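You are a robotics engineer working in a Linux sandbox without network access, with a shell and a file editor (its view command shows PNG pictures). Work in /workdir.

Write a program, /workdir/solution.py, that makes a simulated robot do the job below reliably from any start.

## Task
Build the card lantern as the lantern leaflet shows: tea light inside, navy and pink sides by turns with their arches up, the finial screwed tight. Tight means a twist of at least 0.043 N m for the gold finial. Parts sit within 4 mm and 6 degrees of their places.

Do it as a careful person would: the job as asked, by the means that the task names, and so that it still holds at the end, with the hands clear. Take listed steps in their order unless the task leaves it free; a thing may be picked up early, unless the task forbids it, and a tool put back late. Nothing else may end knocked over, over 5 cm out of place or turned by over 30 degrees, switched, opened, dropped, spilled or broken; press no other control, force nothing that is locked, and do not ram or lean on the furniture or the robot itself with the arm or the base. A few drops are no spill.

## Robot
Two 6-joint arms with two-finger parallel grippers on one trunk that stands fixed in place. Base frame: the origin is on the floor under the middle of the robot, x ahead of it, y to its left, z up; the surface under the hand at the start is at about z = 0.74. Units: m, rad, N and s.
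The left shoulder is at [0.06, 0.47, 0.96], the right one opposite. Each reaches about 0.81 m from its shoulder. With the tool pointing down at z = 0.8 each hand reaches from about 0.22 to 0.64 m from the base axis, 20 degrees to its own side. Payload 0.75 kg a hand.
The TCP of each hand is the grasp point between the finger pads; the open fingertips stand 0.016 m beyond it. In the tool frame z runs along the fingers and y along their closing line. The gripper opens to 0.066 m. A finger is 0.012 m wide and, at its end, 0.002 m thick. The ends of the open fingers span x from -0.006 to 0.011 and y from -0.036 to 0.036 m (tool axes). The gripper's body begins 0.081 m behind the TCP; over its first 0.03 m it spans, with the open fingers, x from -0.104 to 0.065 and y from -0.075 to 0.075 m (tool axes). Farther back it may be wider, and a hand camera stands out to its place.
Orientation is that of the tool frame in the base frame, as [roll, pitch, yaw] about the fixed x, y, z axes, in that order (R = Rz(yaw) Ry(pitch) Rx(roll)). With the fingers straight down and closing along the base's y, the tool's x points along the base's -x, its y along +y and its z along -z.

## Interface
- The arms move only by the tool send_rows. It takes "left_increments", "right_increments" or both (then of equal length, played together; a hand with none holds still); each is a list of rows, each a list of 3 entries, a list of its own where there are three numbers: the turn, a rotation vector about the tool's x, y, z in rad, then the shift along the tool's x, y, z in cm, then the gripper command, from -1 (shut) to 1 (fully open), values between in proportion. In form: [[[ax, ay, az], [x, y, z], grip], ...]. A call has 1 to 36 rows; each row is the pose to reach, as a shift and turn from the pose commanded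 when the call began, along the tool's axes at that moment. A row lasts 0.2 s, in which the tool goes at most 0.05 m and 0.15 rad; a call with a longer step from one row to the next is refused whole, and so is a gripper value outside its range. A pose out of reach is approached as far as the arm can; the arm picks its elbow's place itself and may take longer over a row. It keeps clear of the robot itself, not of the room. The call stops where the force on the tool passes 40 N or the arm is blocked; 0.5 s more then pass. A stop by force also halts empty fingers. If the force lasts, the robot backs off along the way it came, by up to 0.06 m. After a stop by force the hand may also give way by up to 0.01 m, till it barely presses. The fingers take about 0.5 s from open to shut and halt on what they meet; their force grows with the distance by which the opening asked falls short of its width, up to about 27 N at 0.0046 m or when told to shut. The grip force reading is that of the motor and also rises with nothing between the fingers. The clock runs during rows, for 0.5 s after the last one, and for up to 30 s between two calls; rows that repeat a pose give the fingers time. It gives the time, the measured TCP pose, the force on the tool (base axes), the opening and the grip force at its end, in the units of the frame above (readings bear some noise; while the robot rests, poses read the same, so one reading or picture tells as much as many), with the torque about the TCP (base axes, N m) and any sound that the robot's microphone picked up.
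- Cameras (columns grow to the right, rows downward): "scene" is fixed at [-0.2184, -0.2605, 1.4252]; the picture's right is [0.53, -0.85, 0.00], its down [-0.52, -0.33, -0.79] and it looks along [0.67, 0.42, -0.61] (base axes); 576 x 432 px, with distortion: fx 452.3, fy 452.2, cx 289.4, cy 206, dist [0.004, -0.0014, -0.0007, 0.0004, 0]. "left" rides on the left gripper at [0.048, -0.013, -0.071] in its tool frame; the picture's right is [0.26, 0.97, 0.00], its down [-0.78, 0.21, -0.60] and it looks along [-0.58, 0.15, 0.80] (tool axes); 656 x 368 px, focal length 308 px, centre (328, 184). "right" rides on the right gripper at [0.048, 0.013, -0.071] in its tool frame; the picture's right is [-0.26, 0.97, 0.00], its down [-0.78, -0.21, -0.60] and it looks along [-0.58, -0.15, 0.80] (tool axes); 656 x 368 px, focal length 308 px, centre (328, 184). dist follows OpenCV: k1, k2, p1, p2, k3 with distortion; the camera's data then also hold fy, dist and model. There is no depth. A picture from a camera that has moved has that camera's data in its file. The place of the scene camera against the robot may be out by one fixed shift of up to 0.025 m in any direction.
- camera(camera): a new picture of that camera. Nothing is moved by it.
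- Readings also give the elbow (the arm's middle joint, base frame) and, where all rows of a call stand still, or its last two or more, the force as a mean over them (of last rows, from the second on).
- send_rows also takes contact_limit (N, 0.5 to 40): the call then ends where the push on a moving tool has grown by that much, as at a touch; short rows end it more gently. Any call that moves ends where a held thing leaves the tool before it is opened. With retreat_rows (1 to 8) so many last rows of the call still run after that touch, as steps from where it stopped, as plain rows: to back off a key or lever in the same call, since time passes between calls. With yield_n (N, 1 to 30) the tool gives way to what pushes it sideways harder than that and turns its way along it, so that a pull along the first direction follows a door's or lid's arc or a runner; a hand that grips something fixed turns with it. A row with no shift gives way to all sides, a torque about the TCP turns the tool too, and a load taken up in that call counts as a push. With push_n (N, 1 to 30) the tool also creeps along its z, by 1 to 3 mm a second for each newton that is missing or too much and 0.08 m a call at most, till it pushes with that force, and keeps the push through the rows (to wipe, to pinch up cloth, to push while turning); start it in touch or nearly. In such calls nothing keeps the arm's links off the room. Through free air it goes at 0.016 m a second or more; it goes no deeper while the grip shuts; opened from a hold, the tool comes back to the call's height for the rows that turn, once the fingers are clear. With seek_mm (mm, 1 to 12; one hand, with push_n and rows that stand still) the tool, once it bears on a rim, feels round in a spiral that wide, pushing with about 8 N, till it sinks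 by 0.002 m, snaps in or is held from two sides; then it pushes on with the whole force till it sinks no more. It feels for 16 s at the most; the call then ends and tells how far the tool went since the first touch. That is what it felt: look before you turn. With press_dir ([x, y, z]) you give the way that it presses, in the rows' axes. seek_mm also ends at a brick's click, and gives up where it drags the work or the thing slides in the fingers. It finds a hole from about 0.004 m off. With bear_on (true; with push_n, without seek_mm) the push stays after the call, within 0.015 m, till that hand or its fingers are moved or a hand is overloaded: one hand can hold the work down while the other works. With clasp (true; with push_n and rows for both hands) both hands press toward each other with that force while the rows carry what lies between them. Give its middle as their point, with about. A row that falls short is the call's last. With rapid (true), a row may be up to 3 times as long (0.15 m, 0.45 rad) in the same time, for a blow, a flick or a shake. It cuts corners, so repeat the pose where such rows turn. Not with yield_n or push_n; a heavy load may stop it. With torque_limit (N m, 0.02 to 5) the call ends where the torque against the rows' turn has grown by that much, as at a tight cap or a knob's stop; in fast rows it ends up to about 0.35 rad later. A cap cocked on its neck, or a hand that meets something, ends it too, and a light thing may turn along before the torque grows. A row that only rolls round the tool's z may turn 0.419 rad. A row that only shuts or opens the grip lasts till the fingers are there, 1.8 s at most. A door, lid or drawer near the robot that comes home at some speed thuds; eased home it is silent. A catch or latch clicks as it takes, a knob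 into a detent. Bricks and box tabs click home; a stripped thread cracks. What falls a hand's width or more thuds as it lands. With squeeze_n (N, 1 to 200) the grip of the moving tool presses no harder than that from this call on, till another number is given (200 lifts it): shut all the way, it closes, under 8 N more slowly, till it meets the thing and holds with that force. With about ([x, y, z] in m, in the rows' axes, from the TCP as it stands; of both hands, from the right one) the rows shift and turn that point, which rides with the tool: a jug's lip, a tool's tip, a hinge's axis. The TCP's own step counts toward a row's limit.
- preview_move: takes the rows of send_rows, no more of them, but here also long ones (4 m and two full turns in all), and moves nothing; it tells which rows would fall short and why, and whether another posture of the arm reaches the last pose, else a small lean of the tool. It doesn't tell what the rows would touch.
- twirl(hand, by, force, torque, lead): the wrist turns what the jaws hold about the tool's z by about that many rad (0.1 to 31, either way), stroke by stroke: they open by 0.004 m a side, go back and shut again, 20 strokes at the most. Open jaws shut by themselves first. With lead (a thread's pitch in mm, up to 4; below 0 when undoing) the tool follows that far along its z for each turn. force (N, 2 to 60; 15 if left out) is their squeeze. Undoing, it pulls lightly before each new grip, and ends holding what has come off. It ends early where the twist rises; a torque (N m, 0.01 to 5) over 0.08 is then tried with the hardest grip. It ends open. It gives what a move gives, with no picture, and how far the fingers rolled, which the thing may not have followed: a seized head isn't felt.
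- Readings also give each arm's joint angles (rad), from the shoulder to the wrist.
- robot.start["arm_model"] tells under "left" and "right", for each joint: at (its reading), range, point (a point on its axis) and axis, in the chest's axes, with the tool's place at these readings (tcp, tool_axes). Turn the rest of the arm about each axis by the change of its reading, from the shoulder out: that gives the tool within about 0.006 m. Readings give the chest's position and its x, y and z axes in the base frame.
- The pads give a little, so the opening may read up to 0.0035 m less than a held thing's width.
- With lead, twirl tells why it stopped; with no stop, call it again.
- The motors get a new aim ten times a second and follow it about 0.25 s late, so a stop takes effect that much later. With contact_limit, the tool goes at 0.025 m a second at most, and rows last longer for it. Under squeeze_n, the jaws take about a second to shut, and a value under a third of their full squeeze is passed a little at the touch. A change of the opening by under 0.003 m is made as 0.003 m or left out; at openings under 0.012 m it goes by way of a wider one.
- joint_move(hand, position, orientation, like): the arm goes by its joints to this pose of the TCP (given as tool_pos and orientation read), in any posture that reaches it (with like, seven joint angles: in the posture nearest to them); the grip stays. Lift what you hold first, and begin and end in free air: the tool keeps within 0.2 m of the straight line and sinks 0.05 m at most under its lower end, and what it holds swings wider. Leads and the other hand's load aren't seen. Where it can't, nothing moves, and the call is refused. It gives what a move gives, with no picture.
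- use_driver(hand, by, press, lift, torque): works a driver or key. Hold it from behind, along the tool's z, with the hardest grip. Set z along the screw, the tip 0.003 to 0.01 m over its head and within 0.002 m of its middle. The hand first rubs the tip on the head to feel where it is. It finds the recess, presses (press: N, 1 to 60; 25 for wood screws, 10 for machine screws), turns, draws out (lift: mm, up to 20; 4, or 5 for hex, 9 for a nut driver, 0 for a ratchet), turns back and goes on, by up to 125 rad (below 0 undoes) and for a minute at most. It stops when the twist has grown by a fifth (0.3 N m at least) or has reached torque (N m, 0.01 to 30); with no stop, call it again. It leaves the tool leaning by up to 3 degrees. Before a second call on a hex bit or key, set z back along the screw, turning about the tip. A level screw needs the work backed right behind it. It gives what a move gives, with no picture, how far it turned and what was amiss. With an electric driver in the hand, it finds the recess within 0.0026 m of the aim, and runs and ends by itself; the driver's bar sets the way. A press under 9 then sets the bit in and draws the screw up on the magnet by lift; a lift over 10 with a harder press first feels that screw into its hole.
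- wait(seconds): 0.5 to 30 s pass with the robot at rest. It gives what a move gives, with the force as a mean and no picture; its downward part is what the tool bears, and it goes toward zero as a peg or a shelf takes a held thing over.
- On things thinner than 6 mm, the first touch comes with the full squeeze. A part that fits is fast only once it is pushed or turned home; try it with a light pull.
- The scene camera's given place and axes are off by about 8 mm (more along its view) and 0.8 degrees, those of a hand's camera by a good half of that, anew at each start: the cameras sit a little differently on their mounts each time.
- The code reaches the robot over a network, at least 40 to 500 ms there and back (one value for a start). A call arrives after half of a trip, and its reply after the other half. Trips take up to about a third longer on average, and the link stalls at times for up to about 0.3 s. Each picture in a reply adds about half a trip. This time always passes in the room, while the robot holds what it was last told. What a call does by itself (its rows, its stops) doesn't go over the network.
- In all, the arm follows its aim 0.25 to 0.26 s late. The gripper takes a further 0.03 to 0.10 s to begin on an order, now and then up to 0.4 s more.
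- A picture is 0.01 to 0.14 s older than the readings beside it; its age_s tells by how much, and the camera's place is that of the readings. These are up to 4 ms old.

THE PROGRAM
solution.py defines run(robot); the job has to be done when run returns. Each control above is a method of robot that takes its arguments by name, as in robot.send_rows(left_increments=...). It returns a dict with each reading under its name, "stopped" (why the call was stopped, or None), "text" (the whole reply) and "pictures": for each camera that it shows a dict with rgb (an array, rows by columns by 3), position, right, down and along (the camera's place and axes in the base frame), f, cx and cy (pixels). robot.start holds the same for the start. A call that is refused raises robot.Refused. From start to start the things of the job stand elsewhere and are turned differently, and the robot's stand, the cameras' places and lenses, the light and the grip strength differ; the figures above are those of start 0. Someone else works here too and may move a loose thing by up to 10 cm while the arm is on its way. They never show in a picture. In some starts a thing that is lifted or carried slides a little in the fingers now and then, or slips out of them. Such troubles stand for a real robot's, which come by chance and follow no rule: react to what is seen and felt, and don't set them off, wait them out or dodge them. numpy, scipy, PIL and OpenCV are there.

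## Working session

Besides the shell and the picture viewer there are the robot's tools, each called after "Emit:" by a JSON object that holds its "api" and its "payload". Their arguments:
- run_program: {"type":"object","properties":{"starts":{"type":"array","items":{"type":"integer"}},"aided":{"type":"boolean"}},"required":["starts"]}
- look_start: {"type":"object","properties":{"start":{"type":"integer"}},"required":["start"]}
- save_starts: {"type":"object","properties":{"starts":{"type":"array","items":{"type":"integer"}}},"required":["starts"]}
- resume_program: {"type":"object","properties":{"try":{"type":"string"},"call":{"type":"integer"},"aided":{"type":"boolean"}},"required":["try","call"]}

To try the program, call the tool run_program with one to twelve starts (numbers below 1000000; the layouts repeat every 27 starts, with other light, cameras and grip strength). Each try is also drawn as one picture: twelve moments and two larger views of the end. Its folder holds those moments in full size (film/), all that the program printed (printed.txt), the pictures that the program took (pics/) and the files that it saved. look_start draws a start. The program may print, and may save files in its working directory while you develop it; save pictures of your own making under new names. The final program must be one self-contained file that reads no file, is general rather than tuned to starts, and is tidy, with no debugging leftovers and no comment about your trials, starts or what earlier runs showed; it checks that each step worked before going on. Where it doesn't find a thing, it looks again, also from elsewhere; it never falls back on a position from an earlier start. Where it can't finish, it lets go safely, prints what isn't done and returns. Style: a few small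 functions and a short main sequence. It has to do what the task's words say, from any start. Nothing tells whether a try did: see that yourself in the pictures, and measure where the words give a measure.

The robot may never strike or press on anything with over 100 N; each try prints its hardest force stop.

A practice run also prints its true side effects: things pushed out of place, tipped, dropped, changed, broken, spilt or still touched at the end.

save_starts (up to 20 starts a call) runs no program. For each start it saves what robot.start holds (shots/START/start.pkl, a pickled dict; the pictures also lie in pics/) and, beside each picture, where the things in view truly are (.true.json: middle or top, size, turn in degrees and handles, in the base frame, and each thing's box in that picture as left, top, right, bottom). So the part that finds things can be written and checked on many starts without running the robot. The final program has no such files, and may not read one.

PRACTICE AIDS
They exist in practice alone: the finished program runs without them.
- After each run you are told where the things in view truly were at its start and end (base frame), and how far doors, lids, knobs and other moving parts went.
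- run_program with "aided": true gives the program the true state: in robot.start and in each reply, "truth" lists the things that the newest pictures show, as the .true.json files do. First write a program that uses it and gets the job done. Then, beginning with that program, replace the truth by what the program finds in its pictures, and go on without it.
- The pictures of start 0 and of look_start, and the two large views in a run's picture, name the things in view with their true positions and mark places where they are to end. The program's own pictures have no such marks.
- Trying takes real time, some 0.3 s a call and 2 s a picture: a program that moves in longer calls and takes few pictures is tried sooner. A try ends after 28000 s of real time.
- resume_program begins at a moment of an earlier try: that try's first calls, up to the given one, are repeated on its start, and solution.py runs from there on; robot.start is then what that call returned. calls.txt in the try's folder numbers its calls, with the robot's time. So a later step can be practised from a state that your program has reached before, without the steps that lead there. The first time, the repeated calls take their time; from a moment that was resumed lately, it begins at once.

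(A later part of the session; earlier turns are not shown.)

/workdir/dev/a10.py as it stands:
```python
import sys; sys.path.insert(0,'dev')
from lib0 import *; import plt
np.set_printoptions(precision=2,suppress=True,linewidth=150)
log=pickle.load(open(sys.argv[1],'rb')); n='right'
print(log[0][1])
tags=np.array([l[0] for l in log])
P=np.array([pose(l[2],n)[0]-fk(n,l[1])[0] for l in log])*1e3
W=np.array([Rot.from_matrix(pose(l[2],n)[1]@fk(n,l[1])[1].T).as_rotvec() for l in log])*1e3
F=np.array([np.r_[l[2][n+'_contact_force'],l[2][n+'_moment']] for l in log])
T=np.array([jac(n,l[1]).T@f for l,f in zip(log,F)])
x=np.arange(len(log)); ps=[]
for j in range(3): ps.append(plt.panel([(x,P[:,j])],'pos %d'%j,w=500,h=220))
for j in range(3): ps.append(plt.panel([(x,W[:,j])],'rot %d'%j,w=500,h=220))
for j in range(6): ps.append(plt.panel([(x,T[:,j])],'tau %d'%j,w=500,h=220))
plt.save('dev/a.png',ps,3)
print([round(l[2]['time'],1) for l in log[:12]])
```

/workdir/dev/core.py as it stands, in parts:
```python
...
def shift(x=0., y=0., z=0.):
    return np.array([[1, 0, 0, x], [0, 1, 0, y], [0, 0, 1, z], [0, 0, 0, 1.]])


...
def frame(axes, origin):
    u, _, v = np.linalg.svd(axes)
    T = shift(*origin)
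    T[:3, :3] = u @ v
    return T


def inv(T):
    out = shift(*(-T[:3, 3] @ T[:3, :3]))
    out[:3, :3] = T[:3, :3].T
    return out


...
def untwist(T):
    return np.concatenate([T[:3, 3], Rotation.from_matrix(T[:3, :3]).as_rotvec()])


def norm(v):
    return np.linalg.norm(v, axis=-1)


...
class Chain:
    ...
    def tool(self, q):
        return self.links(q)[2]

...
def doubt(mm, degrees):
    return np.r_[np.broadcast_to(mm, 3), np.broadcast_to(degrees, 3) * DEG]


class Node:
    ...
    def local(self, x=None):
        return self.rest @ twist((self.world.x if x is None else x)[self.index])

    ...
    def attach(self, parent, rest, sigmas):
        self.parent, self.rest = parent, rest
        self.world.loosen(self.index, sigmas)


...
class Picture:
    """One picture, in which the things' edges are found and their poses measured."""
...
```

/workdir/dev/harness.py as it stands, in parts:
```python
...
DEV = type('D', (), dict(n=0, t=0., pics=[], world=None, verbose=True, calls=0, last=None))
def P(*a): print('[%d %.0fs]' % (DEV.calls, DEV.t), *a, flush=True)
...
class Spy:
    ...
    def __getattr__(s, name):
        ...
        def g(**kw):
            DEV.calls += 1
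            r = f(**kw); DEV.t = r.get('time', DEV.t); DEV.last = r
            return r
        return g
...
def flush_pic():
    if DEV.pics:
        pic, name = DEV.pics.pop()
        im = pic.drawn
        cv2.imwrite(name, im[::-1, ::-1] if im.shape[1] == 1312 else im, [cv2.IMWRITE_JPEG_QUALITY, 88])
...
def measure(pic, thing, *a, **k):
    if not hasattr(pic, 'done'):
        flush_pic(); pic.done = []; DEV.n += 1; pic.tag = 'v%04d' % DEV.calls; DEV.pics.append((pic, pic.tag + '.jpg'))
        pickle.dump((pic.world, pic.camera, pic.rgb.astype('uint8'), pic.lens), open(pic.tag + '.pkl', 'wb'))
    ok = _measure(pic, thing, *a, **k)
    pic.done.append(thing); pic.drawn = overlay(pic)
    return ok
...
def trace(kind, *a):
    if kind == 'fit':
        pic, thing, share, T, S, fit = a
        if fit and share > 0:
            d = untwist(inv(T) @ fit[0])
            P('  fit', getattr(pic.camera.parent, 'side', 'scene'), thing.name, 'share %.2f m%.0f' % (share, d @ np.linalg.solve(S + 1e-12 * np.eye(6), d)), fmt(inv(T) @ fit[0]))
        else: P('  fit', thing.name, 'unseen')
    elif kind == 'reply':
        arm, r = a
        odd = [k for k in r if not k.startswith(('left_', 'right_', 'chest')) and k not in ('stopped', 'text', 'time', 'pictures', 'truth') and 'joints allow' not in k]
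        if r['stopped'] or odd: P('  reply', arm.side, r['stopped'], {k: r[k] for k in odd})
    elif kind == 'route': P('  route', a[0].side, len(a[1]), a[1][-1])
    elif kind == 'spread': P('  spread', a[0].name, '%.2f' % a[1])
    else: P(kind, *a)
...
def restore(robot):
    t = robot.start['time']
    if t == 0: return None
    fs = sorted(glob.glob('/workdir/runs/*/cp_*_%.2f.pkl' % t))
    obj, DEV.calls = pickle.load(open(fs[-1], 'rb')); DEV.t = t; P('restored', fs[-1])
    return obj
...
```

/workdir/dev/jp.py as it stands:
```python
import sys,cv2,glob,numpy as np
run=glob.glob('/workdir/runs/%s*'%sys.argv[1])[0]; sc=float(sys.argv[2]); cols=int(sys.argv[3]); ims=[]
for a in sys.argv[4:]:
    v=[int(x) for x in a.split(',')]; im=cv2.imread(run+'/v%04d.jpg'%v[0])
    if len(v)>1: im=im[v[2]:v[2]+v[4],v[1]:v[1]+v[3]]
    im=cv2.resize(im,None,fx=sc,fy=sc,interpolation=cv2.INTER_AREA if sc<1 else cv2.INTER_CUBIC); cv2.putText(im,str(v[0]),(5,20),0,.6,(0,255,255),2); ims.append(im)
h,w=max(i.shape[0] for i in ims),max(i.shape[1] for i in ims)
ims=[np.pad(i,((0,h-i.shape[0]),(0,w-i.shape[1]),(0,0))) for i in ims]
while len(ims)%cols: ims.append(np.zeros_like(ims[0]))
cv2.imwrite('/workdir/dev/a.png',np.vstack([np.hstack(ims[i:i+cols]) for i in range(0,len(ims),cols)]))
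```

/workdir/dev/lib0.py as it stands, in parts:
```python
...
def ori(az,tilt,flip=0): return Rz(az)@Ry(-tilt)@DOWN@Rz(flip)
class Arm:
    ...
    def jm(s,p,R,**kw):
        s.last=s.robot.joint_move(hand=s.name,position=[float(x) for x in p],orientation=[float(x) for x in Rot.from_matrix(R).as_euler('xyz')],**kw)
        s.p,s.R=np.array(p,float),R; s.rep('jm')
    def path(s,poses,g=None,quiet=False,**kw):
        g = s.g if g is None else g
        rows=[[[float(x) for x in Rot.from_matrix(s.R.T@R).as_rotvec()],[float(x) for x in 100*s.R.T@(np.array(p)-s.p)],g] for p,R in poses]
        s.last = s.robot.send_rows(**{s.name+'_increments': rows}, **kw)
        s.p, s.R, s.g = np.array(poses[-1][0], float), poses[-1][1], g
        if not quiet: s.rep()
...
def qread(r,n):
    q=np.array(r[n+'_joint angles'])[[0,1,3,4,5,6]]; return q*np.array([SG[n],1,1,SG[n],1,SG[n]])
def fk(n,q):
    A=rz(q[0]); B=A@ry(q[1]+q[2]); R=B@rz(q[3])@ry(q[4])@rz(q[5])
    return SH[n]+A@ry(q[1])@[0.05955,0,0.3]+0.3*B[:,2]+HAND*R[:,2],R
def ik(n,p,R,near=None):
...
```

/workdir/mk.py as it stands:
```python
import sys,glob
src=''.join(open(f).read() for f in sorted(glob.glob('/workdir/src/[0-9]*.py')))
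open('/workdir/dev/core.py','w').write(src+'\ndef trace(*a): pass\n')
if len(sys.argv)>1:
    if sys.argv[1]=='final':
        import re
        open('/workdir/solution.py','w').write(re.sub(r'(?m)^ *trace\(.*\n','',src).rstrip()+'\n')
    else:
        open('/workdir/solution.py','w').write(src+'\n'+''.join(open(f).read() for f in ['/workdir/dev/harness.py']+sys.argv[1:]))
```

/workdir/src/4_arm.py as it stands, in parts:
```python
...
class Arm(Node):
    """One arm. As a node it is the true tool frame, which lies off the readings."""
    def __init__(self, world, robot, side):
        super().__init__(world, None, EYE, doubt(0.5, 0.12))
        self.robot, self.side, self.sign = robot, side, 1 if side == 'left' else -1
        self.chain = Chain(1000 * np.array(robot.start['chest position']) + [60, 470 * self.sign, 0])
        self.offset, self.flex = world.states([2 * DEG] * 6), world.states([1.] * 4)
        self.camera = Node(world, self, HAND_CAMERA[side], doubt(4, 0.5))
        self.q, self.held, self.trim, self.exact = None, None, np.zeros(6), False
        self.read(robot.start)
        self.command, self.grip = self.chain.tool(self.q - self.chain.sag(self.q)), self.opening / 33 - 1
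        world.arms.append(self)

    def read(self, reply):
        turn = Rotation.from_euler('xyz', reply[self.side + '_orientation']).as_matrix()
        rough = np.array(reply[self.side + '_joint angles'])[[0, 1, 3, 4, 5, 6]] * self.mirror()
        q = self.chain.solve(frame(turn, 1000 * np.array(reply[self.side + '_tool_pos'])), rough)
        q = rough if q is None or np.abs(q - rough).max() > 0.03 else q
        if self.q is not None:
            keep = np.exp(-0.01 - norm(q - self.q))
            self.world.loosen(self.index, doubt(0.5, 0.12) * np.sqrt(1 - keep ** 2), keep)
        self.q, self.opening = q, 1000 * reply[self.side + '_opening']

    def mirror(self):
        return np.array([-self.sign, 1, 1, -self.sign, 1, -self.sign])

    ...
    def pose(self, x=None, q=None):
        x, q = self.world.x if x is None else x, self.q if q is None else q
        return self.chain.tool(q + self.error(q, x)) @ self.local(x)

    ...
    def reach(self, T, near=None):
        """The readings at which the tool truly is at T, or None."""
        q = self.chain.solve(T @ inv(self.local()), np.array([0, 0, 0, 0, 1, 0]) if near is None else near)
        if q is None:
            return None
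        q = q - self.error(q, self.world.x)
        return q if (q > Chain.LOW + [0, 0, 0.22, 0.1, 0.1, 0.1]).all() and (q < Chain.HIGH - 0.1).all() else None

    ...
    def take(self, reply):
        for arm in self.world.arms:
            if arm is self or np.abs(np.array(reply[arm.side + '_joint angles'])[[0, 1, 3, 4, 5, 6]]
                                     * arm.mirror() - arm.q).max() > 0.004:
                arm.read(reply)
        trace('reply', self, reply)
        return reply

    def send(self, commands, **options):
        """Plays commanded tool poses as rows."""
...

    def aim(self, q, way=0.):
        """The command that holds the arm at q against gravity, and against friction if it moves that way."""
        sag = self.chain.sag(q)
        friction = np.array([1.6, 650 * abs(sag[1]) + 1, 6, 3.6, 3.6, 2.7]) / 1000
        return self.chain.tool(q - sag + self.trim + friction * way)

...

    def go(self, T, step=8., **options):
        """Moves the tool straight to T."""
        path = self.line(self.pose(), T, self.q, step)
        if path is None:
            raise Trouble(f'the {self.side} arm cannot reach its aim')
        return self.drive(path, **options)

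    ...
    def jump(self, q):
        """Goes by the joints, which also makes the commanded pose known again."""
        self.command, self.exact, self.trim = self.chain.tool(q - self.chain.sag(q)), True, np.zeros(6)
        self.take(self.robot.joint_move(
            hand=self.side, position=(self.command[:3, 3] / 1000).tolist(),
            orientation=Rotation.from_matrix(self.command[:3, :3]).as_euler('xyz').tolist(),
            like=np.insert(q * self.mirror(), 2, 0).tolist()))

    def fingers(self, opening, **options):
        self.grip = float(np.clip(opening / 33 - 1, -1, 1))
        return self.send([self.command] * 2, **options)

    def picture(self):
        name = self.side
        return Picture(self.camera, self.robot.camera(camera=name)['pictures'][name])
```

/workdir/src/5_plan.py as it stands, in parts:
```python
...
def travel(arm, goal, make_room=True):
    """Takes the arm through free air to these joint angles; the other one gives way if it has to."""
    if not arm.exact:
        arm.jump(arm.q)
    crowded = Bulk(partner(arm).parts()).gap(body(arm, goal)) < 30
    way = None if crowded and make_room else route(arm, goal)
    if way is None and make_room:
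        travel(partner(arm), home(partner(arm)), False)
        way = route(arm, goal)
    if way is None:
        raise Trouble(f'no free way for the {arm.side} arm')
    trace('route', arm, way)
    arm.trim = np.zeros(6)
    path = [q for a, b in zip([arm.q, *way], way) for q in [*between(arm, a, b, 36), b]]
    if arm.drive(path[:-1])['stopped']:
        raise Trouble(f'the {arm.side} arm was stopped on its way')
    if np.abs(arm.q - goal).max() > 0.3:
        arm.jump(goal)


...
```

View /workdir/dev/a.png

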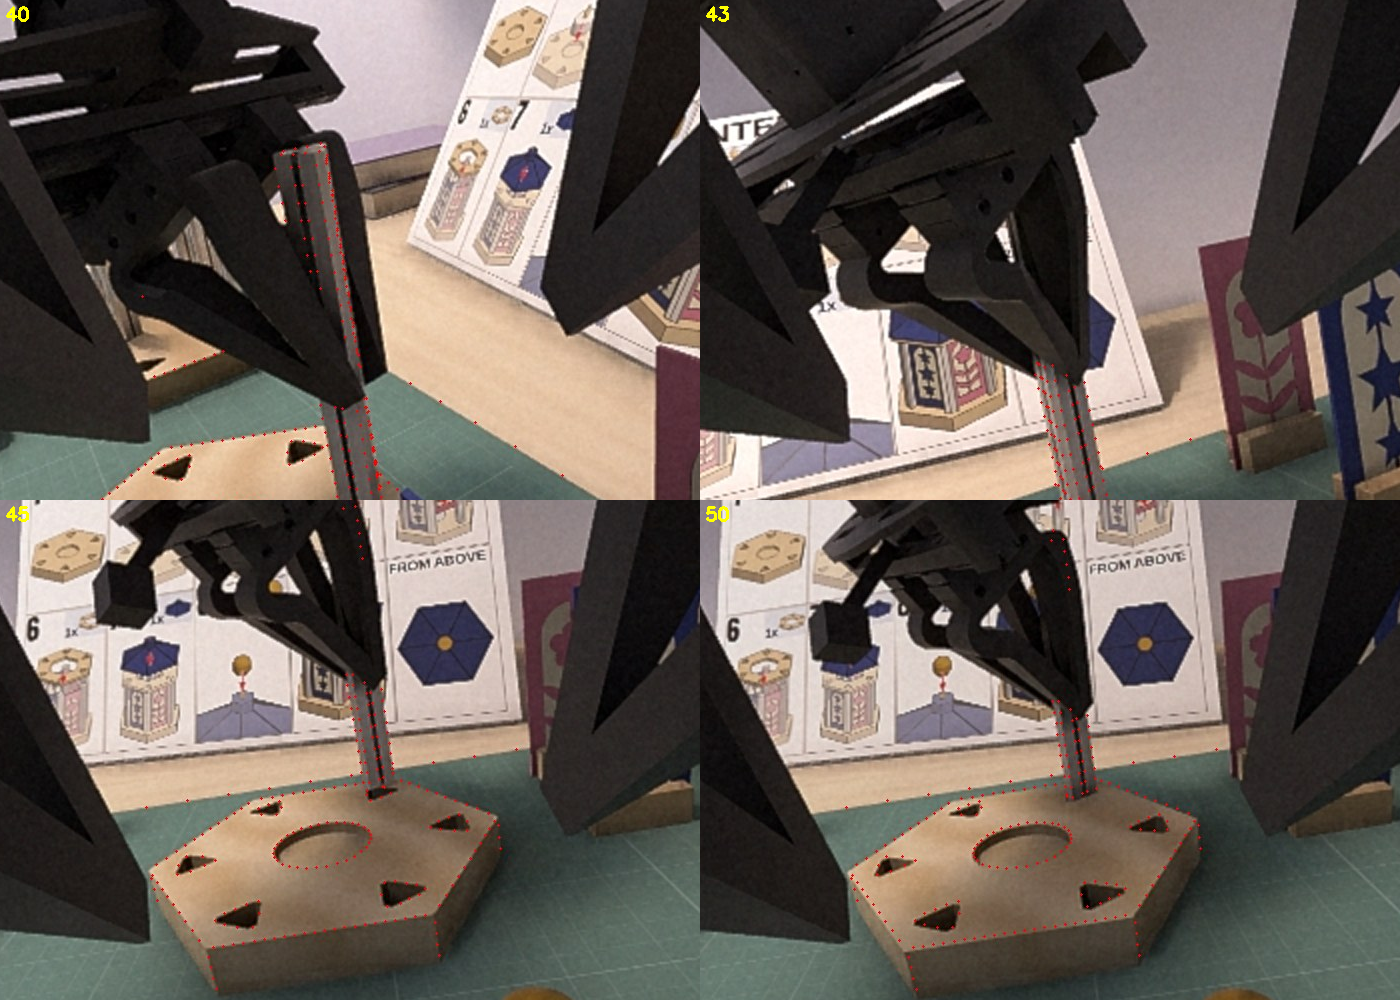

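```bash
cd /workdir; python - <<'E'
s=open('src/4_arm.py').read()
s=s.replace("""        rough = np.array(reply[self.side + '_joint angles'])[[0, 1, 3, 4, 5, 6]] * self.mirror()
""","""        angles = reply.get(self.side + '_joint angles')
        rough = self.q if angles is None else np.array(angles)[[0, 1, 3, 4, 5, 6]] * self.mirror()
""")
s=s.replace("keep = np.exp(-0.01 - norm(q - self.q))","keep = np.exp(-0.005 - norm(q - self.q))")
s=s.replace("""            if arm is self or np.abs(np.array(reply[arm.side + '_joint angles'])[[0, 1, 3, 4, 5, 6]]
                                     * arm.mirror() - arm.q).max() > 0.004:
                arm.read(reply)
""","""            arm.read(reply)
""")
s=s.replace("""        name = self.side
        return Picture(self.camera, self.robot.camera(camera=name)['pictures'][name])""","""        return Picture(self.camera, self.take(self.robot.camera(camera=self.side))['pictures'][self.side])""")
open('src/4_arm.py','w').write(s)
s=open('dev/harness.py').read()
s=s.replace("DEV.last = r\n","DEV.last = {**(DEV.last or {}), **r}\n")
s=s.replace("if r['stopped'] or odd: P('  reply', arm.side, r['stopped'],","if r.get('stopped') or odd: P('  reply', arm.side, r.get('stopped'),")
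open('dev/harness.py','w').write(s)
E
cat > dev/e2.py <<'E'
def run(robot):
    robot=Spy(robot); w,goal=restore(robot)
    L,R=w.arms; L.robot=R.robot=robot; board=w.things[0]; post=L.held
    def off(): return untwist(inv(board.pose()@shift(*goal[:3,3]))@post.pose()@inv(frame(goal[:3,:3],[0,0,0])))/doubt(1,1)
    foot=lambda tag='': P(tag,'foot',off(),'F',DEV.last['left_contact_force'],L.opening)
    at=lambda h,dx=0,dy=0: board.pose()@shift(dx,dy,h)@goal@inv(post.local())
    try:
        for k in range(28):
            r=0.3+0.09*k; a=2.4*k; d=r*np.cos(a),r*np.sin(a)
            L.go(at(18,*d),4,free=False); L.go(at(17.5,*d)); o0=off()
            L.go(at(11,*d),2,free=False); o1=off()
            P(k,np.round(d,1),o0[:3],o1,DEV.last['left_contact_force'],'IN' if o1[2]<12.8 else '')
            if k%9==8: p=R.picture(); p.measure(board); p.measure(post); foot()
        L.go(at(18),4,free=False); L.go(at(17.5,2,1)); L.go(at(14,2,1),free=False); foot('rim')
        d=inv(L.pose())[:3,:3]@[0,0,-1]
        r=L.send([L.command]*2,push_n=8,seek_mm=3,press_dir=d.tolist()); foot('seek'); P(r['text'][:700])
        p=R.picture(); p.measure(board); p.measure(post); foot()
        L.fingers(34); L.go(L.pose()@shift(z=-40),4)
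        post.attach(board,goal,doubt([.5,.5,3],2)); L.held=None
        p=R.picture(); p.measure(board); p.measure(post); foot()
        p=L.picture(); p.measure(board); p.measure(post); foot()
    finally: flush_pic()
E
python mk.py dev/e0.py dev/e2.py
```

```text
(no output)
```

Emit:
{"api": "resume_program", "payload": {"try": "011_start0", "call": 48}}

```text
start 0: the program crashed; ended at 180 s after 28 calls; force stops 0; side effects: ln post0 is still touched; picture: runs/012_start0/film.png
truly, at the start (base frame, m): grooved post middle [0.518, 0.171, 0.81], turned -60.0 degrees; grooved post middle [0.518, 0.223, 0.81], turned -60.0 degrees; grooved post middle [0.518, 0.275, 0.81], turned -60.0 degrees; grooved post middle [0.576, 0.171, 0.81], turned -60.0 degrees; grooved post middle [0.576, 0.223, 0.81], turned -60.0 degrees; grooved post middle [0.576, 0.275, 0.81], turned -60.0 degrees; navy star side middle [0.514, -0.12, 0.8], turned -90.0 degrees; pink flower side middle [0.514, -0.196, 0.8], turned -90.0 degrees; navy star side middle [0.514, -0.272, 0.8], turned -90.0 degrees; pink flower side middle [0.58, -0.12, 0.8], turned -90.0 degrees; navy star side middle [0.58, -0.196, 0.8], turned -90.0 degrees; pink flower side middle [0.58, -0.272, 0.8], turned -90.0 degrees; battery tea light middle [0.365, 0.052, 0.768], turned -90.0 degrees; crown ring middle [0.385, 0.215, 0.762], turned -90.0 degrees; lantern roof middle [0.347, -0.183, 0.78], turned 177.0 degrees; gold finial middle [0.394, -0.042, 0.761], turned 132.0 degrees
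truly, at the end (base frame, m): grooved post middle [0.549, -0.015, 0.824], turned -150.0 degrees; grooved post middle [0.518, 0.223, 0.81], turned -60.0 degrees; grooved post middle [0.518, 0.275, 0.81], turned -60.0 degrees; grooved post middle [0.576, 0.171, 0.81], turned -60.0 degrees; grooved post middle [0.576, 0.223, 0.81], turned -60.0 degrees; grooved post middle [0.576, 0.275, 0.81], turned -60.0 degrees; navy star side middle [0.514, -0.12, 0.8], turned -90.0 degrees; pink flower side middle [0.514, -0.196, 0.8], turned -90.0 degrees; navy star side middle [0.514, -0.272, 0.8], turned -90.0 degrees; pink flower side middle [0.58, -0.12, 0.8], turned -90.0 degrees; navy star side middle [0.58, -0.196, 0.8], turned -90.0 degrees; pink flower side middle [0.58, -0.272, 0.8], turned -90.0 degrees; battery tea light middle [0.365, 0.052, 0.768], turned -90.0 degrees; crown ring middle [0.385, 0.215, 0.762], turned -90.0 degrees; lantern roof middle [0.347, -0.183, 0.78], turned 177.0 degrees; gold finial middle [0.394, -0.042, 0.761], turned 132.0 degrees
[48 135s] restored /workdir/runs/011_start0/cp_ready_135.30.pkl
[51 140s] 0 [0.3 0. ] [ 1.46  0.28 17.29] [ 0.62 -0.15 13.97 -0.08 -0.2  -0.04] [-5.7, 5.8, 0.1] 
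[54 145s] 1 [-0.3  0.3] [ 0.31 -1.61 20.23] [-0.09  0.24 10.34  0.02 -0.13 -0.17] [7.0, -6.8, -1.3] IN
[57 150s] 2 [ 0.  -0.5] [-1.76  0.74 15.74] [ 0.59 -0.57 12.3  -0.12  0.1  -0.05] [-8.1, 6.8, -2.4] IN
[60 155s] 3 [0.3 0.5] [ 1.33 -0.66 18.74] [-1.72  1.69  7.    0.32  0.27 -0.29] [0.8, -2.2, -2.1] IN
[63 160s] 4 [-0.6 -0.1] [-1.78  0.83 16.8 ] [ 1.18 -1.23 13.21 -0.28 -0.32 -0.05] [10.2, -8.1, 0.8] 
[66 164s] 5 [ 0.6 -0.4] [ 0.73 -0.62 14.52] [ 1.34 -1.37 12.6   0.02 -0.35 -0.29] [8.7, -6.6, -0.3] IN
[69 170s] 6 [-0.2  0.8] [ 0.76  0.1  19.82] [ 0.09 -0.32 12.98 -0.26 -0.13  0.02] [-4.9, 1.9, -0.7] 
[72 174s] 7 [-0.4 -0.8] [-1.1   0.26 16.18] [-0.08 -1.7  13.98 -0.18 -0.04  0.02] [-11.4, 9.7, -1.3] 
[75 180s] 8 [1.  0.4] [ 2.04 -2.32 21.16] [ 0.39  0.12  9.27 -0.04 -0.05  0.  ] [5.6, -4.9, -2.1] IN
Traceback (most recent call last):
  File "solution.py", line 948, in run
    if k%9==8: p=R.picture(); p.measure(board); p.measure(post); foot()
                 ~~~~~~~~~^^
  File "solution.py", line 673, in picture
    return Picture(self.camera, self.take(self.robot.camera(camera=self.side))['pictures'][self.side])
                                ~~~~~~~~~^^^^^^^^^^^^^^^^^^^^^^^^^^^^^^^^^^^^^
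  File "solution.py", line 607, in take
    arm.read(reply)
    ~~~~~~~~^^^^^^^
  File "solution.py", line 558, in read
    turn = Rotation.from_euler('xyz', reply[self.side + '_orientation']).as_matrix()
                                      ~~~~~^^^^^^^^^^^^^^^^^^^^^^^^^^^^
KeyError: 'left_orientation'
```

```bash
cd /workdir; python - <<'E'
s=open('src/4_arm.py').read()
s=s.replace("""        angles = reply.get(self.side + '_joint angles')
        rough = self.q if angles is None else np.array(angles)[[0, 1, 3, 4, 5, 6]] * self.mirror()
""","""        rough = np.array(reply[self.side + '_joint angles'])[[0, 1, 3, 4, 5, 6]] * self.mirror()
""")
s=s.replace("self.take(self.robot.camera(camera=self.side))['pictures']","self.robot.camera(camera=self.side)['pictures']")
open('src/4_arm.py','w').write(s)
E
cat > solution.py <<'E'
import sys; sys.path.insert(0,'/workdir/dev')
from lib0 import *
def run(robot):
    log=[]
    a=Arm(robot,'right'); n='right'
    def go(qs,tag,**kw):
        a.path([fk(n,q) for q in qs],quiet=True,**kw); log.append((tag,qs[-1].copy(),{k:v for k,v in a.last.items() if k not in('pictures','text')}))
    a.jm([0.42,-0.15,0.95],ori(20,30)); p,R=[0.45,-0.10,0.93],ori(50,30); a.jm(p,R)
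    q0=ik(n,a.p,a.R,qread(a.last,n)); band=np.array([2.5,13,9,5,5,3])*1e-3
    for tag,kw in (('plain',{}),('contact',dict(contact_limit=35)),('yield',dict(yield_n=30)),('rapid',dict(rapid=True)),('torque',dict(torque_limit=5))):
        a.jm(p,R)
        go([q0+band*k for k in (-2,-2,-1,0,0,0)],tag)
        for k in range(1,20): go([q0+0.001*k],tag,**kw)
    a.jm(p,R)
    for k in range(12): go([q0-band*2,q0-band*2,q0-band,q0],'rep')
    for k in range(12): go([q0-band*2,q0-band*2,q0-band,q0,q0,q0,q0,q0,q0],'rephold')
    for k in range(10):
        go([q0-band*3,q0-band*3],'x'); log.pop(); a.jm(*fk(n,q0)); log.append(('jm',q0,a.last))
    pickle.dump(log,open('log.pkl','wb'))
E
```

```text
(no output)
```

Emit:
{"api": "run_program", "payload": {"starts": [0]}}

```text
start 0: the program ran to its end; ended at 155 s after 152 calls; force stops 0; side effects: none; picture: runs/013_start0/film.png
truly, at the start (base frame, m): grooved post middle [0.518, 0.171, 0.81], turned -60.0 degrees; grooved post middle [0.518, 0.223, 0.81], turned -60.0 degrees; grooved post middle [0.518, 0.275, 0.81], turned -60.0 degrees; grooved post middle [0.576, 0.171, 0.81], turned -60.0 degrees; grooved post middle [0.576, 0.223, 0.81], turned -60.0 degrees; grooved post middle [0.576, 0.275, 0.81], turned -60.0 degrees; navy star side middle [0.514, -0.12, 0.8], turned -90.0 degrees; pink flower side middle [0.514, -0.196, 0.8], turned -90.0 degrees; navy star side middle [0.514, -0.272, 0.8], turned -90.0 degrees; pink flower side middle [0.58, -0.12, 0.8], turned -90.0 degrees; navy star side middle [0.58, -0.196, 0.8], turned -90.0 degrees; pink flower side middle [0.58, -0.272, 0.8], turned -90.0 degrees; battery tea light middle [0.365, 0.052, 0.768], turned -90.0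 degrees; crown ring middle [0.385, 0.215, 0.762], turned -90.0 degrees; lantern roof middle [0.347, -0.183, 0.78], turned 177.0 degrees; gold finial middle [0.394, -0.042, 0.761], turned 132.0 degrees
truly, at the end (base frame, m): grooved post middle [0.518, 0.171, 0.81], turned -60.0 degrees; grooved post middle [0.518, 0.223, 0.81], turned -60.0 degrees; grooved post middle [0.518, 0.275, 0.81], turned -60.0 degrees; grooved post middle [0.576, 0.171, 0.81], turned -60.0 degrees; grooved post middle [0.576, 0.223, 0.81], turned -60.0 degrees; grooved post middle [0.576, 0.275, 0.81], turned -60.0 degrees; navy star side middle [0.514, -0.12, 0.8], turned -90.0 degrees; pink flower side middle [0.514, -0.196, 0.8], turned -90.0 degrees; navy star side middle [0.514, -0.272, 0.8], turned -90.0 degrees; pink flower side middle [0.58, -0.12, 0.8], turned -90.0 degrees; navy star side middle [0.58, -0.196, 0.8], turned -90.0 degrees; pink flower side middle [0.58, -0.272, 0.8], turned -90.0 degrees; battery tea light middle [0.365, 0.052, 0.768], turned -90.0 degrees; crown ring middle [0.385, 0.215, 0.762], turned -90.0 degrees; lantern roof middle [0.347, -0.183, 0.78], turned 177.0 degrees; gold finial middle [0.394, -0.042, 0.761], turned 132.0 degrees
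jm right t 1.6 cmd [ 0.42 -0.15  0.95] err mm [ -1.2  -1.1 -14.5] deg [-1.26  1.47 -0.35] F [8.0, 8.4, -1.5] 
jm right t 3.0 cmd [ 0.45 -0.1   0.93] err mm [-3.6 -3.3 -8.3] deg [-1.13  0.85 -0.28] F [-7.0, -6.8, -0.2] 
jm right t 3.8 cmd [ 0.45 -0.1   0.93] err mm [-3.4 -3.  -8.2] deg [-1.09  0.89 -0.3 ] F [-7.7, -6.0, -0.1] 
jm right t 21.7 cmd [ 0.45 -0.1   0.93] err mm [ -5.3  -3.5 -20.3] deg [-1.69  2.13 -0.23] F [0.3, 0.6, -3.4] 
jm right t 39.4 cmd [ 0.45 -0.1   0.93] err mm [ -5.2  -3.3 -18.8] deg [-1.52  2.25 -0.12] F [-1.1, -0.7, -4.1] 
jm right t 56.9 cmd [ 0.45 -0.1   0.93] err mm [ -5.4  -3.4 -19.7] deg [-1.8   2.09 -0.28] F [0.7, 0.2, -4.2] 
jm right t 74.2 cmd [ 0.45 -0.1   0.93] err mm [ -5.6  -3.6 -19.5] deg [-1.63  1.94 -0.28] F [-1.1, -1.0, -3.4] 
jm right t 91.7 cmd [ 0.45 -0.1   0.93] err mm [ -4.5  -3.6 -18.9] deg [-1.46  2.14 -0.32] F [-0.4, -0.9, -3.9] 
jm right t 138.5 cmd [ 0.45 -0.1   0.93] err mm [ 0.3 -0.8 -2.7] deg [-0.25 -0.15  0.01] F [0.2, 0.3, 2.3] 
jm right t 140.3 cmd [ 0.45 -0.1   0.93] err mm [ 0.7 -1.4 -2.9] deg [-0.12 -0.   -0.05] F [0.0, 0.1, 3.0] 
jm right t 142.1 cmd [ 0.45 -0.1   0.93] err mm [ 0.7 -1.6 -2.5] deg [-0.42 -0.01  0.07] F [1.1, 0.8, 3.2] 
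jm right t 143.9 cmd [ 0.45 -0.1   0.93] err mm [ 1.2 -1.8 -3.1] deg [-0.25  0.11 -0.05] F [0.5, -0.8, 3.5] 
jm right t 145.7 cmd [ 0.45 -0.1   0.93] err mm [ 0.9 -1.1 -2.5] deg [-0.36  0.07 -0.11] F [-0.1, 0.6, 2.0] 
jm right t 147.5 cmd [ 0.45 -0.1   0.93] err mm [ 1.1 -1.3 -2.7] deg [-0.12 -0.   -0.16] F [0.4, 0.4, 2.4] 
jm right t 149.6 cmd [ 0.45 -0.1   0.93] err mm [ 0.9 -1.4 -2.7] deg [-0.49  0.18 -0.11] F [0.4, -0.9, 1.7] 
jm right t 151.3 cmd [ 0.45 -0.1   0.93] err mm [ 0.7 -1.  -2.8] deg [-0.34 -0.08 -0.05] F [0.3, 0.1, 3.5] 
jm right t 153.1 cmd [ 0.45 -0.1   0.93] err mm [ 1.5 -1.7 -3.1] deg [-0.36  0.07  0.01] F [0.1, 0.2, 3.1] 
jm right t 154.9 cmd [ 0.45 -0.1   0.93] err mm [ 0.6 -1.1 -2.7] deg [-0.18 -0.08 -0.11] F [1.0, -0.3, 2.9]
```

```bash
cd /workdir; python dev/a10.py runs/013_start0/log.pkl
```

```text
[ 0.73  0.36  1.61  0.11  0.66 -0.21]
[5.6, 6.3, 7.1, 7.9, 8.7, 9.4, 10.2, 11.0, 11.8, 12.5, 13.3, 14.3]
```

View /workdir/dev/a.png

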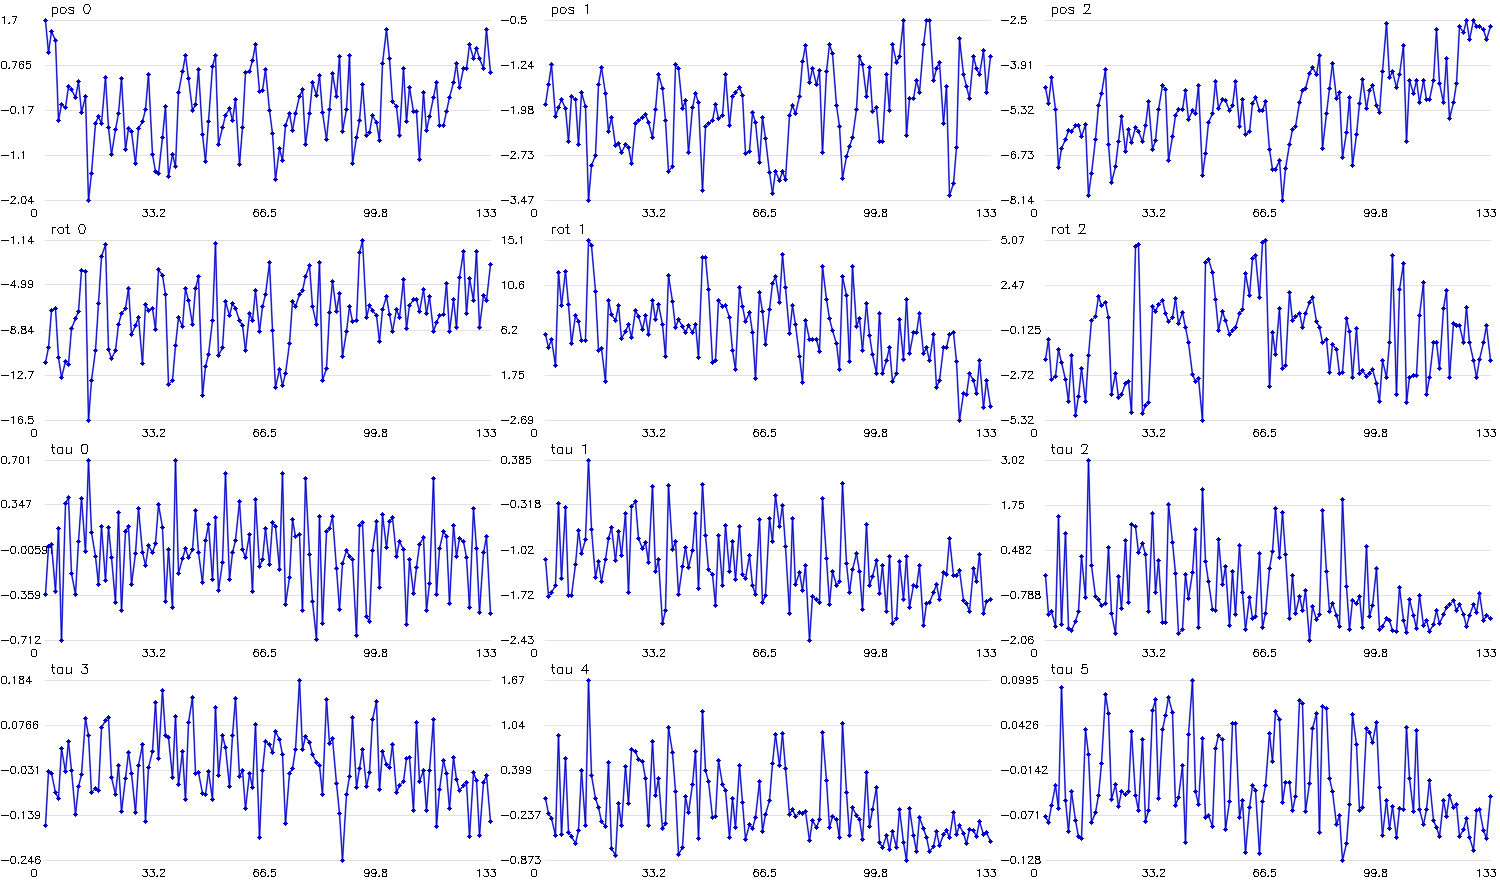

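```bash
cd /workdir; python - <<'E'
s=open('src/4_arm.py').read()
a=s.index("    def aim(self"); b=s.index("    def go(self")
s=s[:a]+'''    def aim(self, q):
        """The command that takes the arm to q against gravity and friction."""
        sag = self.chain.sag(q)
        friction = np.array([1, 480 * abs(sag[1]) + 1, 4.5, 2.5, 2.5, 2]) / 1000
        return self.chain.tool(q - sag + self.trim[0] + (friction + self.trim[1]) * self.way)

    def drive(self, path, free=True, **options):
        """Follows joint angles, a row each. In free air, what it misses by trims the next moves."""
        rows, furthest = [], self.q
        for q, ahead in zip(path, [*path[2:], path[-1], path[-1]]):
            back = (furthest - ahead) * self.way > 0.002
            self.way = np.where(back, -self.way, self.way)
            furthest = np.where((ahead - furthest) * self.way > 0, ahead, furthest)
            rows.append(self.aim(q))
        reply = self.send(rows, **options)
        if free and not reply['stopped']:
            error = np.clip(path[-1] - self.q, -0.02, 0.02)
            self.trim = np.clip(self.trim + [0.35 * error, 0.3 * error * self.way], -0.02, 0.02)
        return reply

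'''+s[b:]
s=s.replace("self.q, self.held, self.trim, self.exact = None, None, np.zeros(6), False","self.q, self.held, self.exact = None, None, False\n        self.way, self.trim = np.ones(6), np.zeros((2, 6))")
s=s.replace("True, np.zeros(6)","True, 0 * self.trim")
open('src/4_arm.py','w').write(s)
s=open('src/5_plan.py').read()
s=s.replace("    arm.trim = np.zeros(6)\n","    arm.trim *= 0.3\n")
open('src/5_plan.py','w').write(s)
E
cat > dev/e2.py <<'E'
def run(robot):
    robot=Spy(robot); w,goal=restore(robot)
    L,R=w.arms; L.robot=R.robot=robot; board=w.things[0]; post=L.held
    for a in w.arms: a.way,a.trim=np.ones(6),np.zeros((2,6))
    def off(): return untwist(inv(board.pose()@shift(*goal[:3,3]))@post.pose()@inv(frame(goal[:3,:3],[0,0,0])))/doubt(1,1)
    foot=lambda tag='': P(tag,'foot',off(),'F',DEV.last['left_contact_force'],L.opening)
    at=lambda h,dx=0,dy=0: board.pose()@shift(dx,dy,h)@goal@inv(post.local())
    try:
        for k in range(16):
            r=0.0+0.15*k; a=2.4*k; d=r*np.cos(a),r*np.sin(a)
            L.go(at(24,*d),4,free=False); o=[]
            for h in(20,18,16.5): L.go(at(h,*d),2); o.append((off()[:3]-[*d,h]).round(1))
            L.go(at(8,*d),1,free=False); o1=off()
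            P(k,np.round(d,1),*o,o1[:3].round(1),'IN' if o1[2]<12.5 else '')
            if o1[2]>12.5:
                path=[L.reach(at(8,d[0]+0.12*i*np.cos(i*0.9),d[1]+0.12*i*np.sin(i*0.9)),L.q) for i in range(20)]
                L.drive(path,False); foot('   spiral')
            if k%8==7: p=R.picture(); p.measure(board); p.measure(post); foot()
        L.go(at(22),4,free=False); L.go(at(17.5,2,1)); L.go(at(14,2,1),free=False); foot('rim')
        d=inv(L.pose())[:3,:3]@[0,0,-1]
        r=L.send([L.command]*2,push_n=8,seek_mm=3,press_dir=d.tolist()); foot('seek'); P(r['text'][:700])
        p=R.picture(); p.measure(board); p.measure(post); foot()
        L.fingers(34); L.go(L.pose()@shift(z=-40),4)
        post.attach(board,goal,doubt([.5,.5,3],2)); L.held=None
        p=R.picture(); p.measure(board); p.measure(post); foot()
        p=L.picture(); p.measure(board); p.measure(post); foot()
    finally: flush_pic()
E
python mk.py dev/e0.py dev/e2.py
```

```text
(no output)
```

Emit:
{"api": "resume_program", "payload": {"try": "011_start0", "call": 48}}

```text
start 0: the program ran to its end; ended at 315 s after 101 calls; force stops 0; side effects: none; picture: runs/014_start0/film.png
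truly, at the start (base frame, m): grooved post middle [0.518, 0.171, 0.81], turned -60.0 degrees; grooved post middle [0.518, 0.223, 0.81], turned -60.0 degrees; grooved post middle [0.518, 0.275, 0.81], turned -60.0 degrees; grooved post middle [0.576, 0.171, 0.81], turned -60.0 degrees; grooved post middle [0.576, 0.223, 0.81], turned -60.0 degrees; grooved post middle [0.576, 0.275, 0.81], turned -60.0 degrees; navy star side middle [0.514, -0.12, 0.8], turned -90.0 degrees; pink flower side middle [0.514, -0.196, 0.8], turned -90.0 degrees; navy star side middle [0.514, -0.272, 0.8], turned -90.0 degrees; pink flower side middle [0.58, -0.12, 0.8], turned -90.0 degrees; navy star side middle [0.58, -0.196, 0.8], turned -90.0 degrees; pink flower side middle [0.58, -0.272, 0.8], turned -90.0 degrees; battery tea light middle [0.365, 0.052, 0.768], turned -90.0 degrees; crown ring middle [0.385, 0.215, 0.762], turned -90.0 degrees; lantern roof middle [0.347, -0.183, 0.78], turned 177.0 degrees; gold finial middle [0.394, -0.042, 0.761], turned 132.0 degrees
truly, at the end (base frame, m): grooved post middle [0.606, -0.051, 0.757], turned 166.0 degrees; grooved post middle [0.518, 0.223, 0.81], turned -60.0 degrees; grooved post middle [0.518, 0.275, 0.81], turned -60.0 degrees; grooved post middle [0.576, 0.171, 0.81], turned -60.0 degrees; grooved post middle [0.576, 0.223, 0.81], turned -60.0 degrees; grooved post middle [0.576, 0.275, 0.81], turned -60.0 degrees; navy star side middle [0.514, -0.12, 0.8], turned -90.0 degrees; pink flower side middle [0.514, -0.196, 0.8], turned -90.0 degrees; navy star side middle [0.514, -0.272, 0.8], turned -90.0 degrees; pink flower side middle [0.58, -0.12, 0.8], turned -90.0 degrees; navy star side middle [0.58, -0.196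, 0.8], turned -90.0 degrees; pink flower side middle [0.58, -0.272, 0.8], turned -90.0 degrees; battery tea light middle [0.365, 0.052, 0.768], turned -90.0 degrees; crown ring middle [0.385, 0.215, 0.762], turned -90.0 degrees; lantern roof middle [0.347, -0.183, 0.78], turned 177.0 degrees; gold finial middle [0.394, -0.042, 0.761], turned 132.0 degrees
, 4.1] 13.0
[126 263s] 13 [ 1.9 -0.4] [-1.7  0.1 -2.8] [ 0.8 -0.8  0.4] [-0.6 -0.  -0.9] [ 4.  -2.  13.5] 
[127 267s]    spiral foot [ 3.7  -2.74 13.18 -0.46 -0.3   0.13] F [-14.2, 13.0, 3.4] 13.0
[132 274s] 14 [-1.2  1.7] [-1.8  0.8  0.4] [-1.6  0.7 -1.8] [-0.4  0.1 -0.5] [ 1.6 -0.3 13.9] 
[133 278s]    spiral foot [ 2.21  0.14 13.74 -0.44 -0.64 -0.26] F [-13.6, 11.4, 2.7] 13.0
[138 285s] 15 [-0.3 -2.2] [ 1.8 -1.6  2.1] [ 2.4 -2.7  3.3] [-3.6  1.5 -2.3] [ 0.1 -2.8 12.9] 
[139 289s]    spiral foot [ 1.78 -3.64 12.86 -0.19 -0.35  0.22] F [-14.2, 11.9, 3.2] 13.0
[140 289s]   fit right board share 0.82 m2 [-0.03 -0.1   0.3 ][-0.02 -0.1  -0.04]
[140 289s]   fit right post0 share 0.49 m1 [-0.08  0.04  0.65][-0.01  0.04 -0.02]
[140 289s]  foot [ 1.78 -3.63 12.85 -0.19 -0.35  0.22] F [-14.2, 11.9, 3.2] 13.0
[143 292s] rim foot [ 3.87  0.09 16.3  -0.32 -0.41  0.09] F [-1.2, 0.3, 3.1] 13.0
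[144 310s]   reply left None {'the left tool went since the first touch': [0.0001, -0.0009, -0.0036]}
[144 310s] seek foot [ 6.76 -4.71  9.49 -2.18 -1.52  2.86] F [-5.0, 2.2, 9.5] 13.0
[144 310s] time: 310.0
left_tool_pos: [0.5581, -0.0133, 0.8276]
left_orientation: [-3.091, 0.675, 2.195]
left_contact_force: [-5.0, 2.2, 9.5]
left_mean force: [0.7, -2.27, 9.94]
left_moment: [-0.14, -0.22, 0.09]
left_opening: 0.013
left_grip_force: 26.6
left_joint angles: [0.716, 1.012, 0.0, 0.845, 0.319, 0.656, -0.44]
left_elbow: [0.276, 0.2831, 1.068]
right_tool_pos: [0.3624, -0.0137, 0.8448]
right_orientation: [3.1, 0.599, -3.042]
right_contact_force: [0.6, -0.4, -0.4]
right_mean force: [0.02, 0.09, 0.0]
right_moment: [-0.01, 0.03, 0.01]
right_opening: 0.0659
right_grip_force: 0.1
right_joint angles: [1.157, 0.621, 0.0, 1.51, -0.721, 0.791, 1.508]
right_elbow: [0.1499, -0.2661, 1.1689]
left joints a
[145 310s]   fit right board share 0.86 m87 [-0.28  1.15 -0.11][0.03 0.01 0.16]
[145 310s]   fit right post0 share 0.46 m0 [ 0.33 -0.03 -0.09][-0.    0.03  0.02]
[145 310s]  foot [ 6.76 -4.72  9.49 -2.18 -1.51  2.86] F [-5.0, 2.2, 9.5] 13.0
[148 314s]   fit right board share 0.86 m65 [-0.32  0.66 -0.06][ 0.   -0.02  0.09]
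[148 314s]   fit right post0 share 0.49 m9 [ 0.04 -0.   -3.41][-0.02 -5.39  1.83]
[148 314s]  foot [ 0.  0.  0.  0. -0.  0.] F [15.0, -12.5, -4.4] 34.0
[149 314s]   fit left board share 0.93 m15 [-1.27  2.    0.31][-0.04 -0.09 -0.07]
[149 314s]   fit left post0 share 0.17 m9 [ 0.34 -0.66  0.09][-3.8  -3.08 -1.35]
[149 314s]  foot [ 0.  0.  0.  0. -0.  0.] F [15.0, -12.5, -4.4] 34.0
```

```bash
cd /workdir; head -34 runs/014_start0/printed.txt | cut -c1-150; python dev/jp.py 014 1.3 3 93,500,250,400,350 140,500,250,400,350 145,500,250,400,350 2>&1 | tail -1; ls runs/014_start0
```

```text
[48 135s] restored /workdir/runs/011_start0/cp_ready_135.30.pkl
[53 142s] 0 [0. 0.] [ 0.7 -1.   2.6] [-0.6 -0.8  0.1] [-0.6 -0.6  1.2] [ 1.5 -0.3  8.1] IN
[58 148s] 1 [-0.1  0.1] [ 0.8 -1.   1.6] [ 0.1 -0.  -0. ] [-1.1  0.2 -2.3] [-0.3 -0.2 13.8] 
[59 153s]    spiral foot [ 0.   -0.74  6.12  0.11  0.14  0.  ] F [-15.3, 13.6, 1.9] 13.0
[64 160s] 2 [ 0.  -0.3] [-2.3  2.  -5.7] [-2.2  1.2 -3.4] [ 0.6 -0.6  0.9] [ 1.1 -1.3 11. ] IN
[69 168s] 3 [0.3 0.4] [-2.3  1.1 -2.4] [ 0.5 -1.3  2.3] [ 1.4 -1.8  0.9] [ 0.1 -0.3  8.9] IN
[74 175s] 4 [-0.6 -0.1] [ 0.1  0.8 -0.2] [1.1 0.2 2.1] [ 1.4 -0.2  2.3] [-0.8  0.6  7.1] IN
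[79 182s] 5 [ 0.6 -0.4] [ 0.5 -0.9  4. ] [-0.2  0.6 -1.3] [-0.2  0.7 -0.5] [ 4.2 -1.4 14. ] 
[80 187s]    spiral foot [ 4.5  -2.3  13.9  -0.31 -0.61  0.27] F [-12.5, 10.5, 3.5] 13.0
[85 193s] 6 [-0.2  0.9] [-1.1  0.4  0.9] [-0.2 -0.4  0.6] [-0.1 -0.7 -0.1] [-1.1 -0.3  6.5] IN
[90 199s] 7 [-0.5 -0.9] [2.6 0.7 1.7] [ 1.9  1.9 -0.3] [-0.8  0.9 -4.1] [ 0.4 -2.6 11. ] IN
[91 199s]   fit right board share 0.81 m17 [ 0.25 -0.17  0.04][ 0.06  0.02 -0.32]
[91 199s]   fit right post0 share 0.79 m8 [ 1.31 -0.04  0.96][-0.   -0.22  0.  ]
[91 199s]  foot [ 0.43 -1.23 11.99 -0.02 -0.29  0.07] F [1.4, -1.1, 4.4] 13.0
[96 207s] 8 [1.1 0.4] [-2.8  0.  -4.8] [-0.7 -0.4 -0.5] [0.6 0.2 0.8] [ 3.  -0.4 14.7] 
[97 211s]    spiral foot [ 3.88 -3.41 14.44 -0.5  -0.46 -0.2 ] F [-15.1, 13.5, 4.5] 13.0
[102 218s] 9 [-1.2  0.5] [ 0.4 -1.7  5. ] [-0.8 -1.2 -1.8] [-0.1 -0.5 -0.5] [-0.5 -1.4 14.2] 
[103 223s]    spiral foot [ 1.14 -3.17 14.21 -0.73 -0.69 -0.09] F [-14.9, 12.9, 3.5] 13.0
[108 230s] 10 [ 0.6 -1.4] [ 0.5 -1.1  3.7] [ 2.2 -3.1  3. ] [-0.9 -0.6 -1.7] [ 0.8 -2.6 14.2] 
[109 234s]    spiral foot [ 2.73 -2.55 13.93 -0.46  0.11  0.68] F [-15.0, 13.1, 6.4] 13.0
[114 241s] 11 [0.5 1.6] [0.6 0.5 2.2] [ 0.6  2.  -1.6] [-0.1  2.1 -2. ] [ 2.5  1.  14.3] 
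[115 245s]    spiral foot [ 2.78 -0.49 13.84 -0.32 -0.27 -0.08] F [-13.6, 11.6, 5.1] 13.0
[120 252s] 12 [-1.6 -0.9] [0.9 0.8 3.6] [ 0.8 -0.1 -0.5] [ 0.5 -0.9  0.3] [-0.4 -4.  14.2] 
[121 256s]    spiral foot [-0.29 -2.85 13.34 -0.32 -0.11  0.17] F [-15.0, 12.7, 4.1] 13.0
[126 263s] 13 [ 1.9 -0.4] [-1.7  0.1 -2.8] [ 0.8 -0.8  0.4] [-0.6 -0.  -0.9] [ 4.  -2.  13.5] 
[127 267s]    spiral foot [ 3.7  -2.74 13.18 -0.46 -0.3   0.13] F [-14.2, 13.0, 3.4] 13.0
[132 274s] 14 [-1.2  1.7] [-1.8  0.8  0.4] [-1.6  0.7 -1.8] [-0.4  0.1 -0.5] [ 1.6 -0.3 13.9] 
[133 278s]    spiral foot [ 2.21  0.14 13.74 -0.44 -0.64 -0.26] F [-13.6, 11.4, 2.7] 13.0
[138 285s] 15 [-0.3 -2.2] [ 1.8 -1.6  2.1] [ 2.4 -2.7  3.3] [-3.6  1.5 -2.3] [ 0.1 -2.8 12.9] 
[139 289s]    spiral foot [ 1.78 -3.64 12.86 -0.19 -0.35  0.22] F [-14.2, 11.9, 3.2] 13.0
[140 289s]   fit right board share 0.82 m2 [-0.03 -0.1   0.3 ][-0.02 -0.1  -0.04]
[140 289s]   fit right post0 share 0.49 m1 [-0.08  0.04  0.65][-0.01  0.04 -0.02]
[140 289s]  foot [ 1.78 -3.63 12.85 -0.19 -0.35  0.22] F [-14.2, 11.9, 3.2] 13.0
[143 292s] rim foot [ 3.87  0.09 16.3  -0.32 -0.41  0.09] F [-1.2, 0.3, 3.1] 13.0
TypeError: 'NoneType' object is not subscriptable
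calls.txt
film
film.png
pics
printed.txt
solution.py
v0091.jpg
v0091.pkl
v0140.jpg
v0140.pkl
v0145.jpg
v0145.pkl
v0148.jpg
v0148.pkl
v0149.jpg
v0149.pkl
```

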